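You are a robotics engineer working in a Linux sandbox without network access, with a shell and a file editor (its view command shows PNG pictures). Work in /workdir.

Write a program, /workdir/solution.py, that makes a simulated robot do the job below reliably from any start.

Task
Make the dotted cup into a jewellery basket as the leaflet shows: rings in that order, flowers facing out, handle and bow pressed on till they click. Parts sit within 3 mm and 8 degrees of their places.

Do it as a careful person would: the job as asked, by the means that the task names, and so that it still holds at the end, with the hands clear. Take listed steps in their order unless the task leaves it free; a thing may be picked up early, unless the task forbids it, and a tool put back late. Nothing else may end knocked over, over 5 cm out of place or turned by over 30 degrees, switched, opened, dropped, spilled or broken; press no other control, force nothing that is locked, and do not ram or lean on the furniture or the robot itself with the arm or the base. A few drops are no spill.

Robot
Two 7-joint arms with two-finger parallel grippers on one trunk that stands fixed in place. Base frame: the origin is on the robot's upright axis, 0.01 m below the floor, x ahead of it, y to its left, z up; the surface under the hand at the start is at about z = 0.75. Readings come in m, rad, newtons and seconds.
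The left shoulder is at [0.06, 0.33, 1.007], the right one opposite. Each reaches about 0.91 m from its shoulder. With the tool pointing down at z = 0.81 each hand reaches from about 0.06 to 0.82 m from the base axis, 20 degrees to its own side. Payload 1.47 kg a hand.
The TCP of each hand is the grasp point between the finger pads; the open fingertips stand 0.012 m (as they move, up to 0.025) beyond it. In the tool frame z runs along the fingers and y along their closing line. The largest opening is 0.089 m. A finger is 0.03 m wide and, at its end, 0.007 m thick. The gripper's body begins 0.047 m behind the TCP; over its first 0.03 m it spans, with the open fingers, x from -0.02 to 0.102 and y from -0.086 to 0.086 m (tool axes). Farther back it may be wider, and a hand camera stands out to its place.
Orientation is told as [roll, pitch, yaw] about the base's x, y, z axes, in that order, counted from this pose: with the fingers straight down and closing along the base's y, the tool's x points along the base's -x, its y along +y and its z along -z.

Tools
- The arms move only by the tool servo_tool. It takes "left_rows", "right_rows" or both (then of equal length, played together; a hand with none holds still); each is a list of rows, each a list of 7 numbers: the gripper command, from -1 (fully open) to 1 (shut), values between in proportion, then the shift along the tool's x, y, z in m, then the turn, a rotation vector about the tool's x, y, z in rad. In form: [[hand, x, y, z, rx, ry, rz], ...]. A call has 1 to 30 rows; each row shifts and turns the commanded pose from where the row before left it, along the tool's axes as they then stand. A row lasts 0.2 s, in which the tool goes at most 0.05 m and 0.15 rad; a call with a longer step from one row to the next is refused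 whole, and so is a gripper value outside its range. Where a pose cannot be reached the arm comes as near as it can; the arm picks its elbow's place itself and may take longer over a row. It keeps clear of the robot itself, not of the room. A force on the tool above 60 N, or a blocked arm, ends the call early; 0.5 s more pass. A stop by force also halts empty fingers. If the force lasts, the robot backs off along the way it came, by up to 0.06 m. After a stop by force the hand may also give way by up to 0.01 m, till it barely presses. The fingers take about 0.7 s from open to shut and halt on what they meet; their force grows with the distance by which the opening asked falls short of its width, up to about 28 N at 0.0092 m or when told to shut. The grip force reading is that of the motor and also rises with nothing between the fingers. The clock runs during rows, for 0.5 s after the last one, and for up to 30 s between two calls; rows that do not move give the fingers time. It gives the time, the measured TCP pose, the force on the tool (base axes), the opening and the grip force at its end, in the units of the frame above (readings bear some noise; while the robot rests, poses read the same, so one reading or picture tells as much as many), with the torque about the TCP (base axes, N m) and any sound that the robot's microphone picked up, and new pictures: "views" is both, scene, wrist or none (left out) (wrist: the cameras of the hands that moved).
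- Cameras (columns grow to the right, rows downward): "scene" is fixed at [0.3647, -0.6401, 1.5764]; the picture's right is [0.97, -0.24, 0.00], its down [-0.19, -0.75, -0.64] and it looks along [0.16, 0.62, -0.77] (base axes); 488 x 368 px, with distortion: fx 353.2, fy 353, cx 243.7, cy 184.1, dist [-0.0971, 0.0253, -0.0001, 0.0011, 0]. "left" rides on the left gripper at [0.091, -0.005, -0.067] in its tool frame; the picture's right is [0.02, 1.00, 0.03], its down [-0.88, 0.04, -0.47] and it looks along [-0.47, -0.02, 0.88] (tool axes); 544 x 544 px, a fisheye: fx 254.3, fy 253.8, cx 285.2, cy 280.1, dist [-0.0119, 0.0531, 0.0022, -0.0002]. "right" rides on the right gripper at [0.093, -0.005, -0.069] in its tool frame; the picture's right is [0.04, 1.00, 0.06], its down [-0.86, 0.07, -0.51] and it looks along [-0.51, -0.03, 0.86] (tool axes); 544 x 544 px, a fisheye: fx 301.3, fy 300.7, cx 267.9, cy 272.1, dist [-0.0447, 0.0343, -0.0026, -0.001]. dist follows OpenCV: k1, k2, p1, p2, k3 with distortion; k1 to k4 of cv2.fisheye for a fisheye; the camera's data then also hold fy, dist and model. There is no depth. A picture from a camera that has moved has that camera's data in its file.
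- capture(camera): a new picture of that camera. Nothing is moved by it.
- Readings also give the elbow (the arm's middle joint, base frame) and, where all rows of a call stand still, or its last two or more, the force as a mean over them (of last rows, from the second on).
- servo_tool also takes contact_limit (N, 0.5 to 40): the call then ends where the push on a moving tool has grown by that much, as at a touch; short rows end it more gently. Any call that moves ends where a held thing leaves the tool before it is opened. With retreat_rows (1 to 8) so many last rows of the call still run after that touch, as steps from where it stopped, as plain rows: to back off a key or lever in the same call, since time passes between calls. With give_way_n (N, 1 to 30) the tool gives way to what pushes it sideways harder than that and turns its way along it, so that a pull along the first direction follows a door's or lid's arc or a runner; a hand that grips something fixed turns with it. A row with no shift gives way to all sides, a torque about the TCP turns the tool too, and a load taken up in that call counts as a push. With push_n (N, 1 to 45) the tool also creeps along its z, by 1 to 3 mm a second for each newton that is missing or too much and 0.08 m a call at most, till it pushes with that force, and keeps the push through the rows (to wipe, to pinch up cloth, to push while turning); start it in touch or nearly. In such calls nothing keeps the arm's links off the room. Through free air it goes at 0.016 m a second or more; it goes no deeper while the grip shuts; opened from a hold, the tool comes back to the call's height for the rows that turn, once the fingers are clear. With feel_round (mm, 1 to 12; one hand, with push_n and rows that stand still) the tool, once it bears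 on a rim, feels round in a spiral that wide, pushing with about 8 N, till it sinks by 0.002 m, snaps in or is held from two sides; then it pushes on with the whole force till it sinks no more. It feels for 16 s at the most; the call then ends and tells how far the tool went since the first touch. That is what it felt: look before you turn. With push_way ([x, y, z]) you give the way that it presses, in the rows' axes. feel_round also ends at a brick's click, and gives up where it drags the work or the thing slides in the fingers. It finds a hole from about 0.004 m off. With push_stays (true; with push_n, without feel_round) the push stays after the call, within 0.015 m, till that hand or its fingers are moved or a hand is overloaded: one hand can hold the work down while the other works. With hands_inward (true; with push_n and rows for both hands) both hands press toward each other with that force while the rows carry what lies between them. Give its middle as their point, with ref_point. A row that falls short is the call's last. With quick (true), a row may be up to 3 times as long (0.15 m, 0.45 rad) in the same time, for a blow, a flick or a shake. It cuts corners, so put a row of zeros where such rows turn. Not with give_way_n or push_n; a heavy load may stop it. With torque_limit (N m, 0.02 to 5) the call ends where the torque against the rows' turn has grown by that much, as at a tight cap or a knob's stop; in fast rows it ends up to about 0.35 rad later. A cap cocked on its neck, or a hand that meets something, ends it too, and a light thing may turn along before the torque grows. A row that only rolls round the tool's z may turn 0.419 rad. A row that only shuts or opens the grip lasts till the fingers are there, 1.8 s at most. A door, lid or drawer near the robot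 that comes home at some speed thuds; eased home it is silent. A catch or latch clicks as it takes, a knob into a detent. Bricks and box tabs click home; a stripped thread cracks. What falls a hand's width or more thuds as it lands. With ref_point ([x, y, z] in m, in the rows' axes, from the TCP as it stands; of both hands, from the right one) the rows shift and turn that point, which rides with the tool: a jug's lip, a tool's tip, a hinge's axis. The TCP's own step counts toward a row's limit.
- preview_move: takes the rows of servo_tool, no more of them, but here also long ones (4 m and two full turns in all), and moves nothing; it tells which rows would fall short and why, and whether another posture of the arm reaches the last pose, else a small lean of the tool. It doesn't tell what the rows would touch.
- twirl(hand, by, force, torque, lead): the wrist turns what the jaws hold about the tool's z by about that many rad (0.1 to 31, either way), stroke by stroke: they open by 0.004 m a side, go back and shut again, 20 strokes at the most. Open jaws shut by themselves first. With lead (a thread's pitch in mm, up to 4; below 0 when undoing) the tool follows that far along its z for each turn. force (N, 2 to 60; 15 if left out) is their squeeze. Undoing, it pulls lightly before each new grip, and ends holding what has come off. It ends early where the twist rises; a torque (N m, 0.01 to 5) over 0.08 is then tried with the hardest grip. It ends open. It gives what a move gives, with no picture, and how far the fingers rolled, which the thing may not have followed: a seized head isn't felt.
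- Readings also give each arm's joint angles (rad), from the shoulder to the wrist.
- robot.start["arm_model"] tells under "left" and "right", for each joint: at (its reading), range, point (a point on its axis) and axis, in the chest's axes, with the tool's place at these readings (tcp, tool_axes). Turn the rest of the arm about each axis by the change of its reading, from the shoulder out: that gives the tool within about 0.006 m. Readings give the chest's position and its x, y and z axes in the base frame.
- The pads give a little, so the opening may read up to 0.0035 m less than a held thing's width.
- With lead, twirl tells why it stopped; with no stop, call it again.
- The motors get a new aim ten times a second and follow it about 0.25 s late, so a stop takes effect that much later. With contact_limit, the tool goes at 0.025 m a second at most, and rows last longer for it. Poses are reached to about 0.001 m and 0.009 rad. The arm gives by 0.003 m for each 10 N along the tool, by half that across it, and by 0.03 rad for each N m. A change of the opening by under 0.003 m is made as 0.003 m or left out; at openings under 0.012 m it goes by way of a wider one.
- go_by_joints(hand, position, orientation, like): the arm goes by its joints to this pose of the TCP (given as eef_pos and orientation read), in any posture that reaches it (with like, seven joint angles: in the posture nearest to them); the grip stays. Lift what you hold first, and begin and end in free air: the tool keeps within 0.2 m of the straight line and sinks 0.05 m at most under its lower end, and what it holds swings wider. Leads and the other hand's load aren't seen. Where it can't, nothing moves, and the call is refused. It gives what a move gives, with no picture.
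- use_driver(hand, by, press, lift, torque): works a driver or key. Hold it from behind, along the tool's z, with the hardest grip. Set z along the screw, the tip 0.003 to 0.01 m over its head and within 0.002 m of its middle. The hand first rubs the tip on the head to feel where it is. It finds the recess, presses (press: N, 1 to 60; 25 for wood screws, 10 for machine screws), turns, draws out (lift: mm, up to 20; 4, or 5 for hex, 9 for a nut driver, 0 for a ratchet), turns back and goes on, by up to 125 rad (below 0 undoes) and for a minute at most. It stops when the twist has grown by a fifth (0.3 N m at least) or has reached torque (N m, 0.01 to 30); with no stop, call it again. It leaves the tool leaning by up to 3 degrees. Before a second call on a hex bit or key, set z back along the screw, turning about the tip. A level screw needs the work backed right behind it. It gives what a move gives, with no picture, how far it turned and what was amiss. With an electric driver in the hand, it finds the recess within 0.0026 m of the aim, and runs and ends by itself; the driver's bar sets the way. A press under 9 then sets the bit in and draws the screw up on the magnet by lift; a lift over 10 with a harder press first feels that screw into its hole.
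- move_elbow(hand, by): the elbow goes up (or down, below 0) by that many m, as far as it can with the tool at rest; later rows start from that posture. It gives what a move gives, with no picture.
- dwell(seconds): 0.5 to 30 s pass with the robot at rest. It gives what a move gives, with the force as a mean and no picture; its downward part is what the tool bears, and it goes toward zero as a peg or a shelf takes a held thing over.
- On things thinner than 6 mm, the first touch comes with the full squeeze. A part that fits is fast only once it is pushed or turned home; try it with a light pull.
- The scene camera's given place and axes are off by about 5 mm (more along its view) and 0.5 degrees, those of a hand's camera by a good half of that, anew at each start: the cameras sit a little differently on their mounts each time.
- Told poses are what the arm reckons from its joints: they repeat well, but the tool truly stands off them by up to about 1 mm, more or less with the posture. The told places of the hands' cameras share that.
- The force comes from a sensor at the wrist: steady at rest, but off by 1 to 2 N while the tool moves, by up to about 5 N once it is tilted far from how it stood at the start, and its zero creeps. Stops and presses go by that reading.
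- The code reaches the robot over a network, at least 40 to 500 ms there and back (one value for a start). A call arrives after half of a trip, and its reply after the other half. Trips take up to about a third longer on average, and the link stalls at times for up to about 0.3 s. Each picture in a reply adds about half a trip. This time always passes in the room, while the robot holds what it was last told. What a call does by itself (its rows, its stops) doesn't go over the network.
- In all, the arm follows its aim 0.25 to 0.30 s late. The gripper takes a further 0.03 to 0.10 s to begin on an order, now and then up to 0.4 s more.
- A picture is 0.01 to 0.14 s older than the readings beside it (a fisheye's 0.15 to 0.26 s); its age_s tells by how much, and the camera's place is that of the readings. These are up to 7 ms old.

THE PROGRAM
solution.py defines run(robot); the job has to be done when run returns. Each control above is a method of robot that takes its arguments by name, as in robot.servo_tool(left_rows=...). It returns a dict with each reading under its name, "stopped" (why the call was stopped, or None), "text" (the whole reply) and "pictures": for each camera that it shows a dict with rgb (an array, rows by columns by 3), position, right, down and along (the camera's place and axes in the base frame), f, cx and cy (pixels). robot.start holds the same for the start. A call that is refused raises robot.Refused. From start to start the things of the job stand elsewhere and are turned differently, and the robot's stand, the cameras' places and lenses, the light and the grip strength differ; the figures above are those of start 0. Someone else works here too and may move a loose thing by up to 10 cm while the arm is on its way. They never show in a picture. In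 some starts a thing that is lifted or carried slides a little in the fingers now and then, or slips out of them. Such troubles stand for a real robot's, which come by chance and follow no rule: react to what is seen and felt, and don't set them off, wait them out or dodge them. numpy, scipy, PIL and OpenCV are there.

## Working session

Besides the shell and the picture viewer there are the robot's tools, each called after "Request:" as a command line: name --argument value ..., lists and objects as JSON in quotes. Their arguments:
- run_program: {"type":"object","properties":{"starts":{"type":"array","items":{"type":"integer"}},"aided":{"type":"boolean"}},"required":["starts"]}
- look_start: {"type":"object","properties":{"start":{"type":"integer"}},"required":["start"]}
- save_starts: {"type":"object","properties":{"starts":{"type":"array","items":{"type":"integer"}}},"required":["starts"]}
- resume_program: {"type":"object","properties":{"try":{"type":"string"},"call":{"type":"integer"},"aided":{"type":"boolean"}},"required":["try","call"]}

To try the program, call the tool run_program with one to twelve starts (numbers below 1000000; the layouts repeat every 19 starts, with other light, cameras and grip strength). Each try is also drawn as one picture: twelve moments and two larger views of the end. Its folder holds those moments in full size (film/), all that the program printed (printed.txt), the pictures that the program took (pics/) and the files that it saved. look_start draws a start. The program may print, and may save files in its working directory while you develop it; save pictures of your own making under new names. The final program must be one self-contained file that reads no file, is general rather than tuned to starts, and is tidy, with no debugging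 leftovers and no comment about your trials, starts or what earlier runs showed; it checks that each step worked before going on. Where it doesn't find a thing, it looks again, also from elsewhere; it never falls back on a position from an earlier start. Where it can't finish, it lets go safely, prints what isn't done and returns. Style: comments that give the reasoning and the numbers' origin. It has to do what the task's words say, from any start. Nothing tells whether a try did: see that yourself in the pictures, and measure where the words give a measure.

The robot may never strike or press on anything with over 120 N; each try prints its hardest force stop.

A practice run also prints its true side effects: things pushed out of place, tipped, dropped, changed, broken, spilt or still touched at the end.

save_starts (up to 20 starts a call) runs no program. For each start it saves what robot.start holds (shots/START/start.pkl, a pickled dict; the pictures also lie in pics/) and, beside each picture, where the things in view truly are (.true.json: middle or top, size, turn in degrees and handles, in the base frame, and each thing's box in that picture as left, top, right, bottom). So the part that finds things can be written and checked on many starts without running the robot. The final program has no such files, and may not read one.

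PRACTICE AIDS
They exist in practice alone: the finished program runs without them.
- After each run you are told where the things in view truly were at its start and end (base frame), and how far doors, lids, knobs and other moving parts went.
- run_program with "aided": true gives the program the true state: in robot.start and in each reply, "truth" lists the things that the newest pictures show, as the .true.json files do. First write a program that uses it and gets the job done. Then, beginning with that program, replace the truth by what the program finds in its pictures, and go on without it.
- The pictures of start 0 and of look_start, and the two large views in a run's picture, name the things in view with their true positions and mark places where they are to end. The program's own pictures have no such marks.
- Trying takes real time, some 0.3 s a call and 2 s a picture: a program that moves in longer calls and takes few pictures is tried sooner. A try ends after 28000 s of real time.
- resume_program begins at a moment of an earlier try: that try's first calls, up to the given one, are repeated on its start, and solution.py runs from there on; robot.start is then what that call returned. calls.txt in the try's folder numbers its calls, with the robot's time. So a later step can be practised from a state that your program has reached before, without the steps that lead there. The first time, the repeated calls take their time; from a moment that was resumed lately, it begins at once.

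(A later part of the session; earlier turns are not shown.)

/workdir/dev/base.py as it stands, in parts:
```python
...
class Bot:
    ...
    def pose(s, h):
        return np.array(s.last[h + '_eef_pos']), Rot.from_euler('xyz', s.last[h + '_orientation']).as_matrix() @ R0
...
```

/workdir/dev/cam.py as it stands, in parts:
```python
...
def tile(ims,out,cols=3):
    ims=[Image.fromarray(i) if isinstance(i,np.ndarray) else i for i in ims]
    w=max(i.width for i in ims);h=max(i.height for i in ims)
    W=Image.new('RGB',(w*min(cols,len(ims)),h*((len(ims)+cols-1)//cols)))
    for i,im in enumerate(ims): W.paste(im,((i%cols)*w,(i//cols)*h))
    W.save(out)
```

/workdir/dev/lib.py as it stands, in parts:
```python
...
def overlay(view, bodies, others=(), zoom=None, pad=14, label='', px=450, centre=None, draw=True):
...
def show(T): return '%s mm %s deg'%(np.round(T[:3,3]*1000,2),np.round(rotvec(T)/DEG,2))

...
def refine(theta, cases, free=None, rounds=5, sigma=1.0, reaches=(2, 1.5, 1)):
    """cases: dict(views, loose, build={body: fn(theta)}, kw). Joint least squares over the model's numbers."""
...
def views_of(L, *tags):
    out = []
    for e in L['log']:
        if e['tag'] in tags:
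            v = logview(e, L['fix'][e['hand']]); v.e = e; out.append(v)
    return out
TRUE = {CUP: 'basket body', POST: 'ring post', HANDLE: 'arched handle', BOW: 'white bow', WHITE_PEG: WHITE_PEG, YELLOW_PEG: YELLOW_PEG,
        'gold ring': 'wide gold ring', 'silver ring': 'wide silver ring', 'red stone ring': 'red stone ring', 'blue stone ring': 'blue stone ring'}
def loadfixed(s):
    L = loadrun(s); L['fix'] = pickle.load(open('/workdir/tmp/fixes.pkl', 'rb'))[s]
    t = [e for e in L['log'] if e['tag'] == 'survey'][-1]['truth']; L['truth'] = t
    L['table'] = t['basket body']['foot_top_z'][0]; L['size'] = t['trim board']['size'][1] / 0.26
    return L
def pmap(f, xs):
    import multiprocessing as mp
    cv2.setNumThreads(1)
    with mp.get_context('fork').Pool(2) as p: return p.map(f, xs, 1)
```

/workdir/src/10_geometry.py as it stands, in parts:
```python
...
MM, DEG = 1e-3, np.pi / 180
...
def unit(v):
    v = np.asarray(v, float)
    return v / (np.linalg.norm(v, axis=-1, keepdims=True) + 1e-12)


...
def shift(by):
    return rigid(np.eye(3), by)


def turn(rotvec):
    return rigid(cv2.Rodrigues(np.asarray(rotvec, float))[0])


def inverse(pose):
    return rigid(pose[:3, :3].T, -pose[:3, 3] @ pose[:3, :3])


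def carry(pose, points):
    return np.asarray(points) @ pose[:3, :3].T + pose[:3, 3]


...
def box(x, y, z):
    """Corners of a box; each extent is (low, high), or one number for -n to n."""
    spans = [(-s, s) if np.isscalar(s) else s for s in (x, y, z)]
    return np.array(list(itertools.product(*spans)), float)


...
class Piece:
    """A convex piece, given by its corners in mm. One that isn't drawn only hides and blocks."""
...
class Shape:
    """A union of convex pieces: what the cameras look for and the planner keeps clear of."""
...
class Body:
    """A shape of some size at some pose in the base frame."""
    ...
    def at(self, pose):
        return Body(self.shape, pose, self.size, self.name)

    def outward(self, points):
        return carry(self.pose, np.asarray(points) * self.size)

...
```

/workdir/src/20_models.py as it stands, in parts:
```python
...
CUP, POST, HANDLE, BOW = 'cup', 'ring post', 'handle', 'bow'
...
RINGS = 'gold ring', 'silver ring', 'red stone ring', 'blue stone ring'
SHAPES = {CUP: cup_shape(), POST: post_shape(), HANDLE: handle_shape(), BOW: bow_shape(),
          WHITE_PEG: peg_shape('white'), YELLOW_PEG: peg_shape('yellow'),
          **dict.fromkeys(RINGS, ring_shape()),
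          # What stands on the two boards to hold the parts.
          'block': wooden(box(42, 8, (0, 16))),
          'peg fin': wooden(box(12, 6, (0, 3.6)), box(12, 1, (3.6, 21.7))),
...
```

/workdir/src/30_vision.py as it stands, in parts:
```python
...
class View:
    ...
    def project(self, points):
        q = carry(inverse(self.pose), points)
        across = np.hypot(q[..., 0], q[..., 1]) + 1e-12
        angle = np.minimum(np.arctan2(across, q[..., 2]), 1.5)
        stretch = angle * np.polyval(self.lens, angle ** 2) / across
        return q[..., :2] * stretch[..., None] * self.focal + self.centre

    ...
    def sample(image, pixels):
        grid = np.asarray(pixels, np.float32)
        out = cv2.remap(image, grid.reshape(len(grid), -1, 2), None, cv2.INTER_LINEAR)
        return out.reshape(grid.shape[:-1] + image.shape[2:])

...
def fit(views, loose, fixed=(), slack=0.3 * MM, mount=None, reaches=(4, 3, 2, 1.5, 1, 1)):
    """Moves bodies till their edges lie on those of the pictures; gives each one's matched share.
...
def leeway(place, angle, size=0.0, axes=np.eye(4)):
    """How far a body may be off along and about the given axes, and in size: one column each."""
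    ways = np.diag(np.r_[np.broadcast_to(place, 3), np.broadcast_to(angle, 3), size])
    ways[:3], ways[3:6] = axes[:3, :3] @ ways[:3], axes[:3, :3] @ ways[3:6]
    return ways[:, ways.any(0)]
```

View /workdir/tmp/a.png

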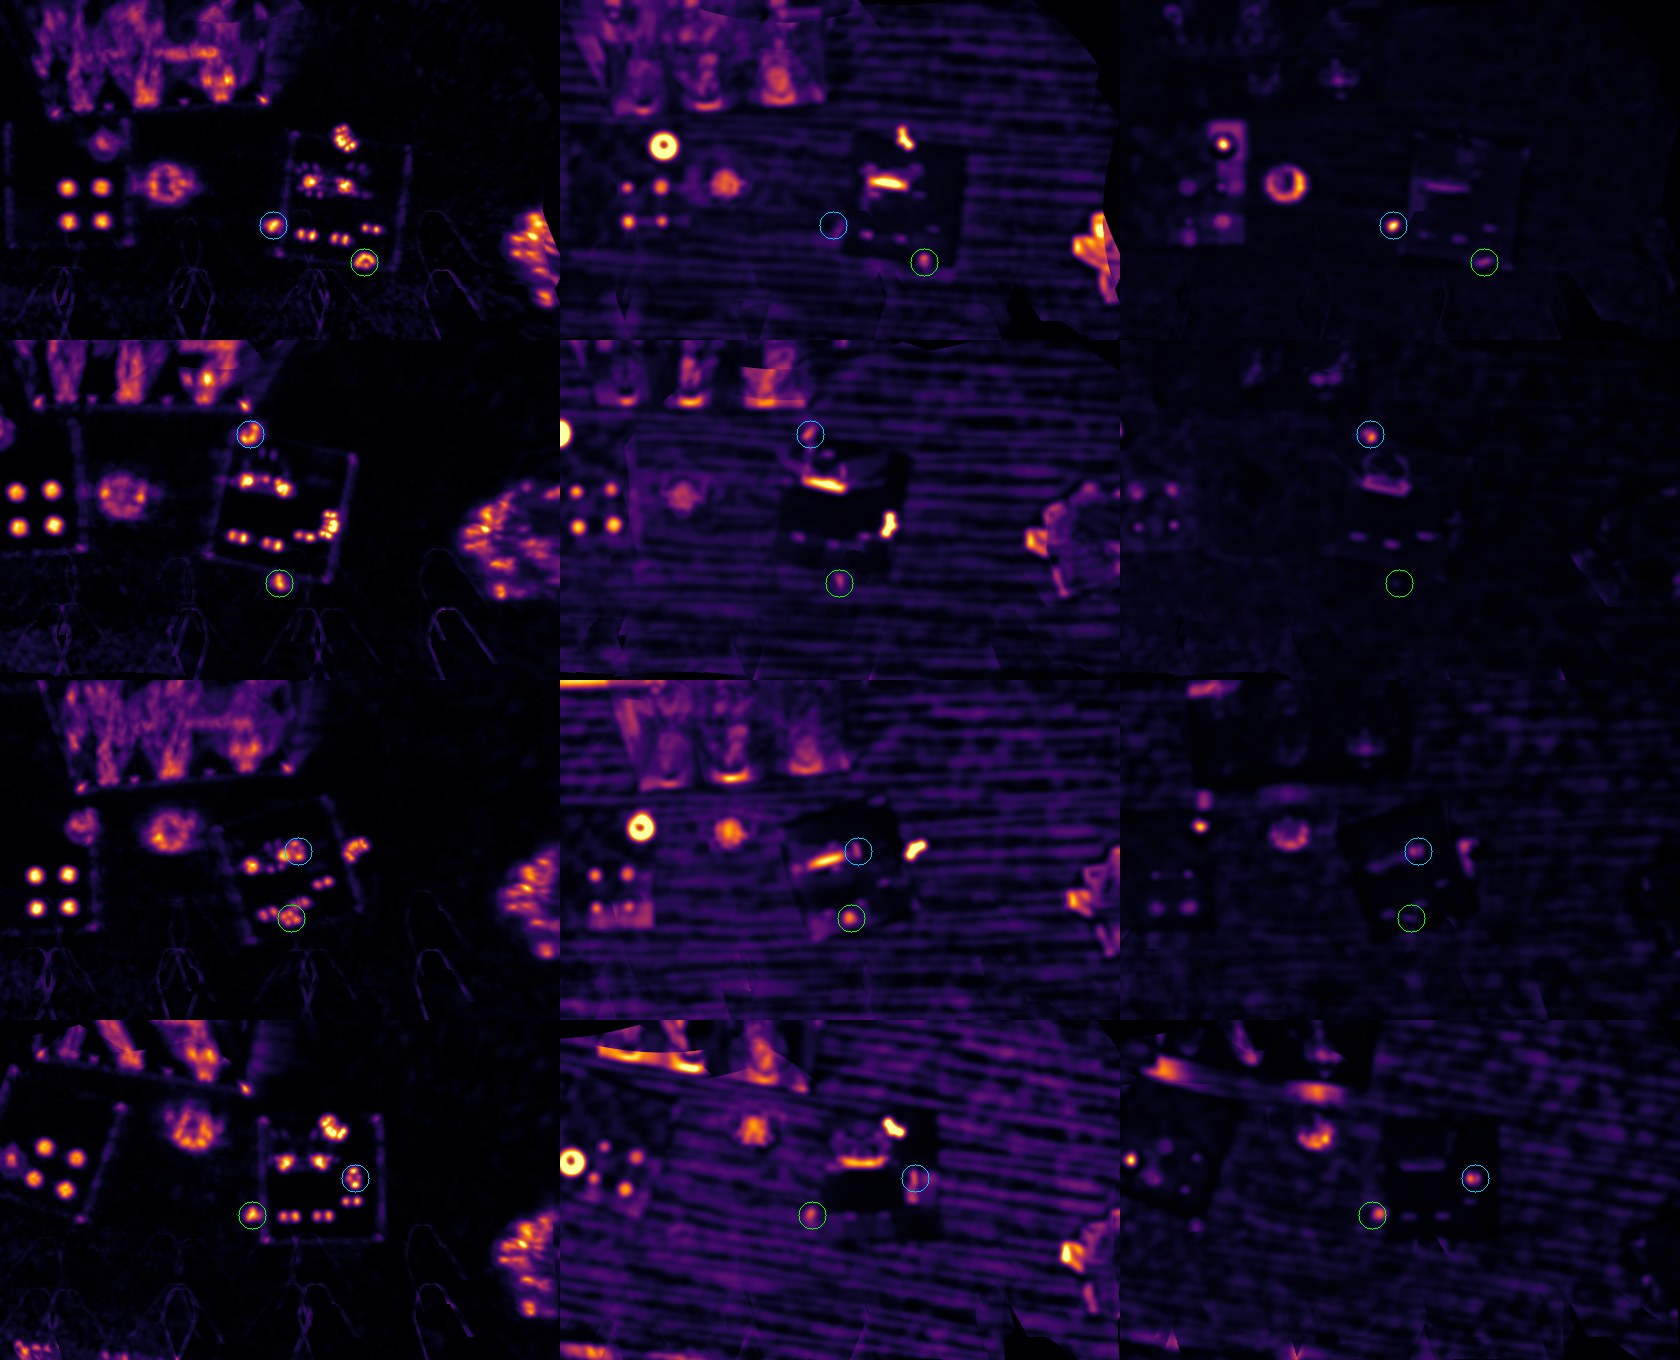

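```bash
cd /workdir && cat > tmp/a.py <<'EOF'
exec(open('/workdir/dev/lib.py').read())
ims=[]
for s in (14,17):
    L=loadfixed(s); ims+=[v.raw[:440] for v in views_of(L,'ahead','leaflet')][:3]
tile(ims,'tmp/a.png',3)
for s in range(19):
    L=loadfixed(s); t=L['truth']['jewellery basket leaflet']; print(s,t['centre'],t['size'],t['yaw'],round(L['size'],3), [ (n,t['centre'],t.get('size')) for n,t in L['truth'].items() if n not in TRUE.values() and 'board' not in n and 'leaflet' not in n and 'shirt' not in n])
EOF
python3 tmp/a.py
```

```text
0 [0.881, 0.057, 0.882] [0.42, 0.193, 0.265] -86.0 0.962 []
1 [0.94, -0.061, 0.865] [0.42, 0.193, 0.265] -99.0 0.946 []
2 [0.936, -0.121, 0.865] [0.42, 0.193, 0.265] -99.0 1.0 []
3 [0.923, -0.33, 0.866] [0.42, 0.193, 0.265] -106.0 1.065 []
4 [0.941, -0.101, 0.881] [0.42, 0.193, 0.265] -97.0 1.081 []
5 [0.966, 0.085, 0.864] [0.42, 0.193, 0.265] -91.0 1.0 []
6 [0.935, 0.228, 0.873] [0.42, 0.193, 0.265] -78.0 0.946 []
7 [0.944, 0.113, 0.867] [0.42, 0.193, 0.265] -86.0 0.965 []
8 [0.888, -0.033, 0.872] [0.42, 0.193, 0.265] -82.0 0.938 []
9 [0.898, 0.008, 0.866] [0.42, 0.193, 0.265] -84.0 0.931 []
10 [0.986, -0.054, 0.87] [0.42, 0.193, 0.265] -90.0 1.008 []
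11 [0.909, 0.012, 0.878] [0.42, 0.193, 0.265] -96.0 0.965 []
12 [0.904, -0.124, 0.87] [0.42, 0.193, 0.265] -96.0 0.969 []
13 [0.911, -0.043, 0.868] [0.42, 0.193, 0.265] -97.0 1.038 []
14 [0.993, 0.066, 0.868] [0.42, 0.193, 0.265] -100.0 0.954 []
15 [0.968, -0.292, 0.872] [0.42, 0.193, 0.265] -103.0 1.023 []
16 [0.962, -0.106, 0.868] [0.42, 0.193, 0.265] -103.0 0.973 []
17 [0.872, 0.039, 0.879] [0.42, 0.193, 0.265] -91.0 1.073 []
18 [0.916, 0.085, 0.881] [0.42, 0.193, 0.265] -83.0 1.046 []
```

View /workdir/tmp/a.png

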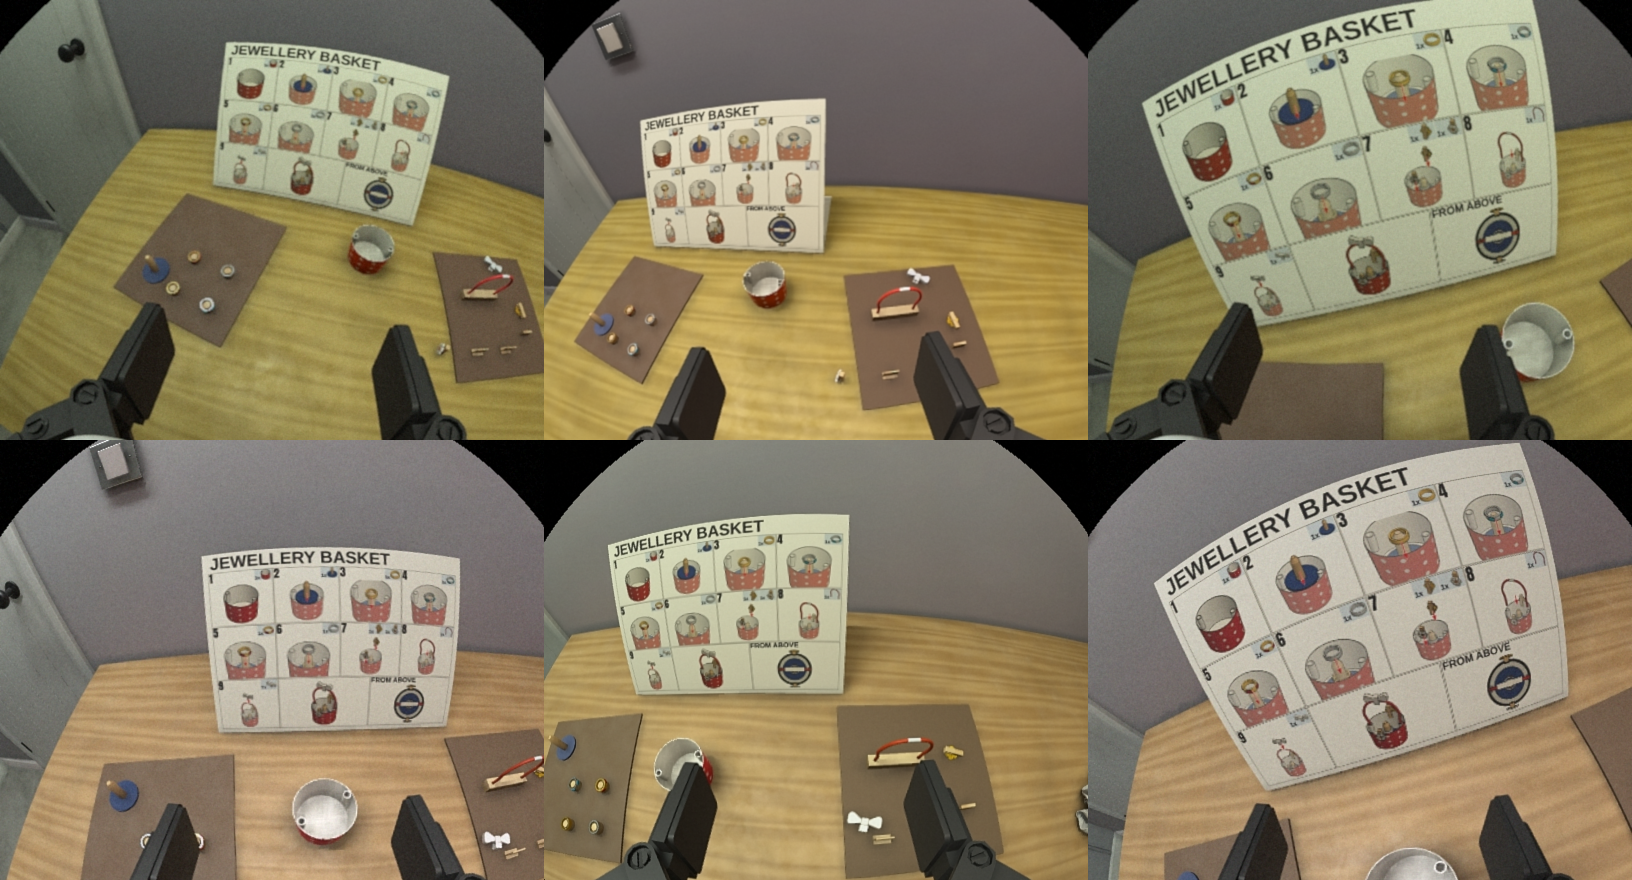

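```bash
cd /workdir && cat > tmp/a.py <<'EOF'
exec(open('/workdir/dev/lib.py').read())
def leaf(t):
    P=turn(-X*t['lean']*DEG); c=carry(P,box(t['w'],(0,0.3),(t['lo'],t['hi'])))
    return Shape([Piece(c,'')],gap=8*MM)
th=dict(lean=28,w=210,lo=2,hi=299); cases=[]
for s in (9,10,11,12,13,14,15,16,17,18):
    L=loadfixed(s); t=L['truth']['jewellery basket leaflet']
    b=Body(leaf(th),shift([*t['centre'][:2],L['table']])@turn(Z*t['yaw']*DEG)@shift(-Y*0.0965)); vs=views_of(L,'ahead','leaflet')
    lw=leeway((5*MM,5*MM,0.5*MM),(0,0,1*DEG)); p0=b.pose
    print(s,fit(vs,{b:lw},slack=1*MM,reaches=(6,5,4,3,2,1))[0],show(inverse(p0)@b.pose))
    cases.append(dict(views=vs,loose={b:lw},build={b:leaf},kw=dict(slack=1*MM)))
refine(th,cases,rounds=6,sigma=3)
ims=[]
for c in cases:
    b=list(c['loose'])[0]; P=b.pose@turn(-X*th['lean']*DEG)
    u,w=np.meshgrid(np.arange(-210,210,0.25),np.arange(300,0,-0.25))
    for v in c['views'][2:]:
        bb=b.at(b.pose); fit([v],{bb:leeway(3*MM,1*DEG)},slack=0); P=bb.pose@turn(-X*th['lean']*DEG)
        im=v.sample(v.raw,v.project(carry(P,np.dstack([u,0*u,w])*MM))).astype(float)
        ims.append(im/np.percentile(im.reshape(-1,3),60,axis=0)*230)
m=np.clip(np.median(ims,0),0,255).astype(np.uint8); Image.fromarray(m).save('tmp/a.png')
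EOF
python3 tmp/a.py
```

```text
9 0.7363806475094192 [-1.21 -0.05  1.15] mm [ 0.    0.   -0.46] deg
10 0.7562853403073779 [-1.01  1.35  1.24] mm [ 0.    0.   -0.24] deg
11 0.7887351278603821 [1.1  0.   1.67] mm [0.   0.   0.24] deg
12 0.778966423025121 [-1.13  1.22  2.39] mm [0.   0.   0.07] deg
13 0.7629103594179653 [-0.44  0.87  1.73] mm [ 0.    0.   -0.14] deg
14 0.7798025817146893 [0.48 0.26 2.15] mm [0.   0.   0.45] deg
15 0.7747680156126692 [0.19 1.05 1.77] mm [0.   0.   0.37] deg
16 0.7633475969846637 [-0.53  0.65  1.94] mm [0.   0.   0.04] deg
17 0.7541440582635861 [-1.52  0.68  1.89] mm [ 0.    0.   -0.37] deg
18 0.7527208140091881 [-1.2   0.76  1.92] mm [ 0.    0.   -0.13] deg
share 0.972 rms 0.153 lean=29.97(0.02), w=210.26(0.22), lo=1.86(0.49), hi=301.78(0.28)
```

View /workdir/tmp/a.png

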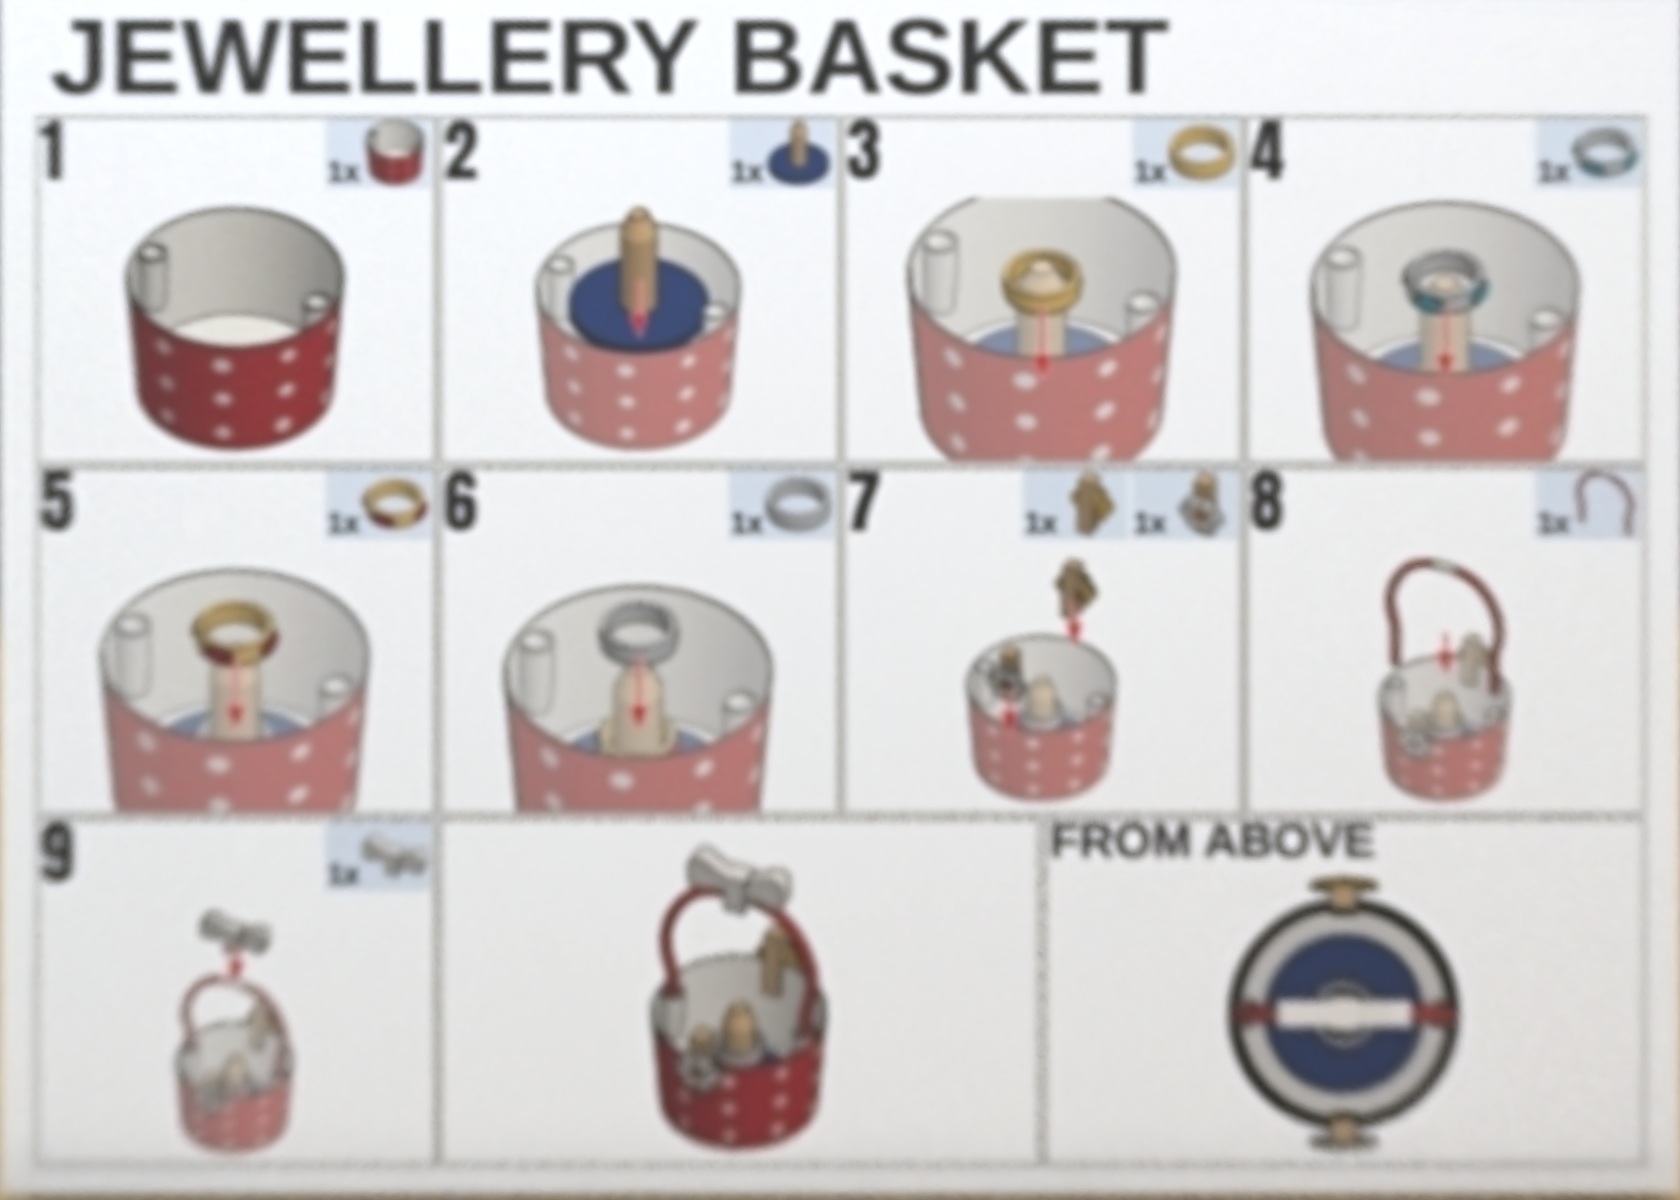

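```bash
cd /workdir && cat > tmp/a.py <<'EOF'
exec(open('/workdir/dev/lib.py').read())
def one(s):
    L=loadfixed(s); vs=views_of(L,'survey'); out=[]
    for n,z in(('trim board',0.021),('ring board',0.018)):
        t=L['truth'][n]; b=Body(None,shift([*t['centre'][:2],L['table']])@turn(Z*t['yaw']*DEG),L['size'])
        u,w=np.meshgrid(np.arange(-150,150,0.5),np.arange(150,-150,-0.5)); P=b.outward(np.dstack([u,w,0*u+z/MM])*MM)
        v=min(vs,key=lambda v:np.linalg.norm(v.eye+X*0.05-b.pose[:3,3])); im=v.sample(v.raw,v.project(P)).astype(float)
        out.append(im/np.median(im[100:500,100:500].reshape(-1,3),0)*(120,100,80))
    return out
r=np.array(pmap(one,range(19)))
tile([np.clip(m,0,255).astype(np.uint8) for m in r.mean(0)],'tmp/a.png',2)
EOF
python3 tmp/a.py
```

```text
(no output)
```

View /workdir/tmp/a.png

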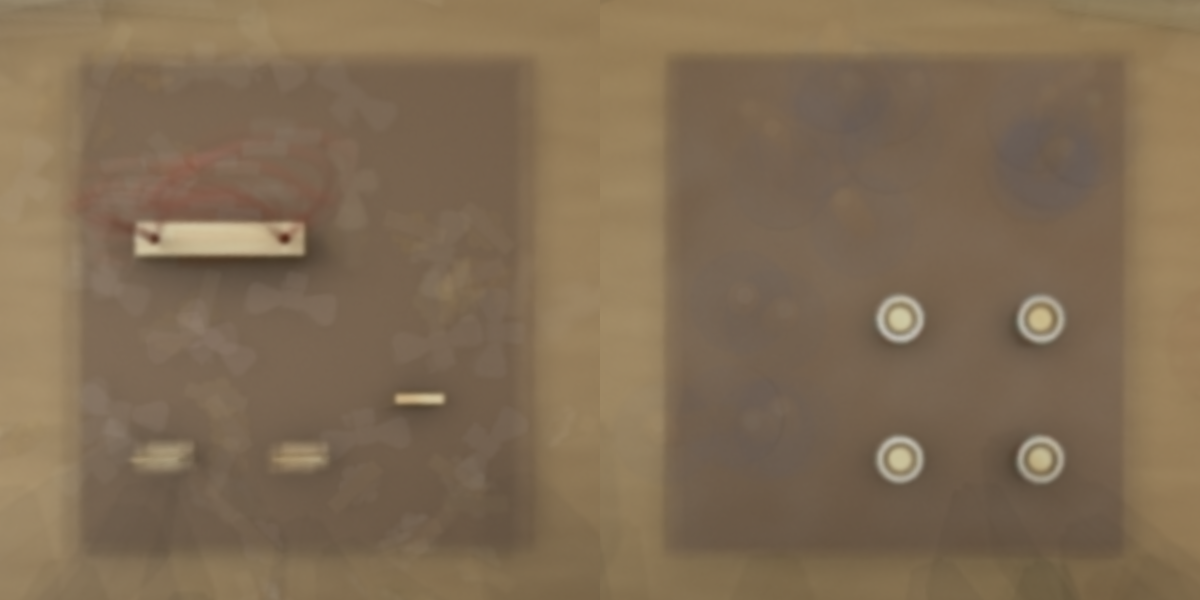

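```bash
cd /workdir && cat > tmp/a.py <<'EOF'
exec(open('/workdir/dev/lib.py').read())
ims=[]
for s in [9,10,11,12,13,14,15,16,17,18,19,22,24]:
    L=loadfixed(s); vs=views_of(L,*[TRUE[n] for n in RINGS],TRUE[POST])
    for n in RINGS:
        t=vs[-1].e['truth'][TRUE[n]]; c=np.array(t['centre'])
        o=sorted(vs,key=lambda v:-unit(v.eye-c)[2])
        for v in (o[0],o[2],o[4]):
            ims.append(overlay(v,[Body(SHAPES[RINGS[0]],shift(c-Z*0.003))],px=100,pad=5,draw=False,label='%d'%s))
tile(ims,'tmp/a.png',12)
EOF
python3 tmp/a.py
```

```text
(no output)
```

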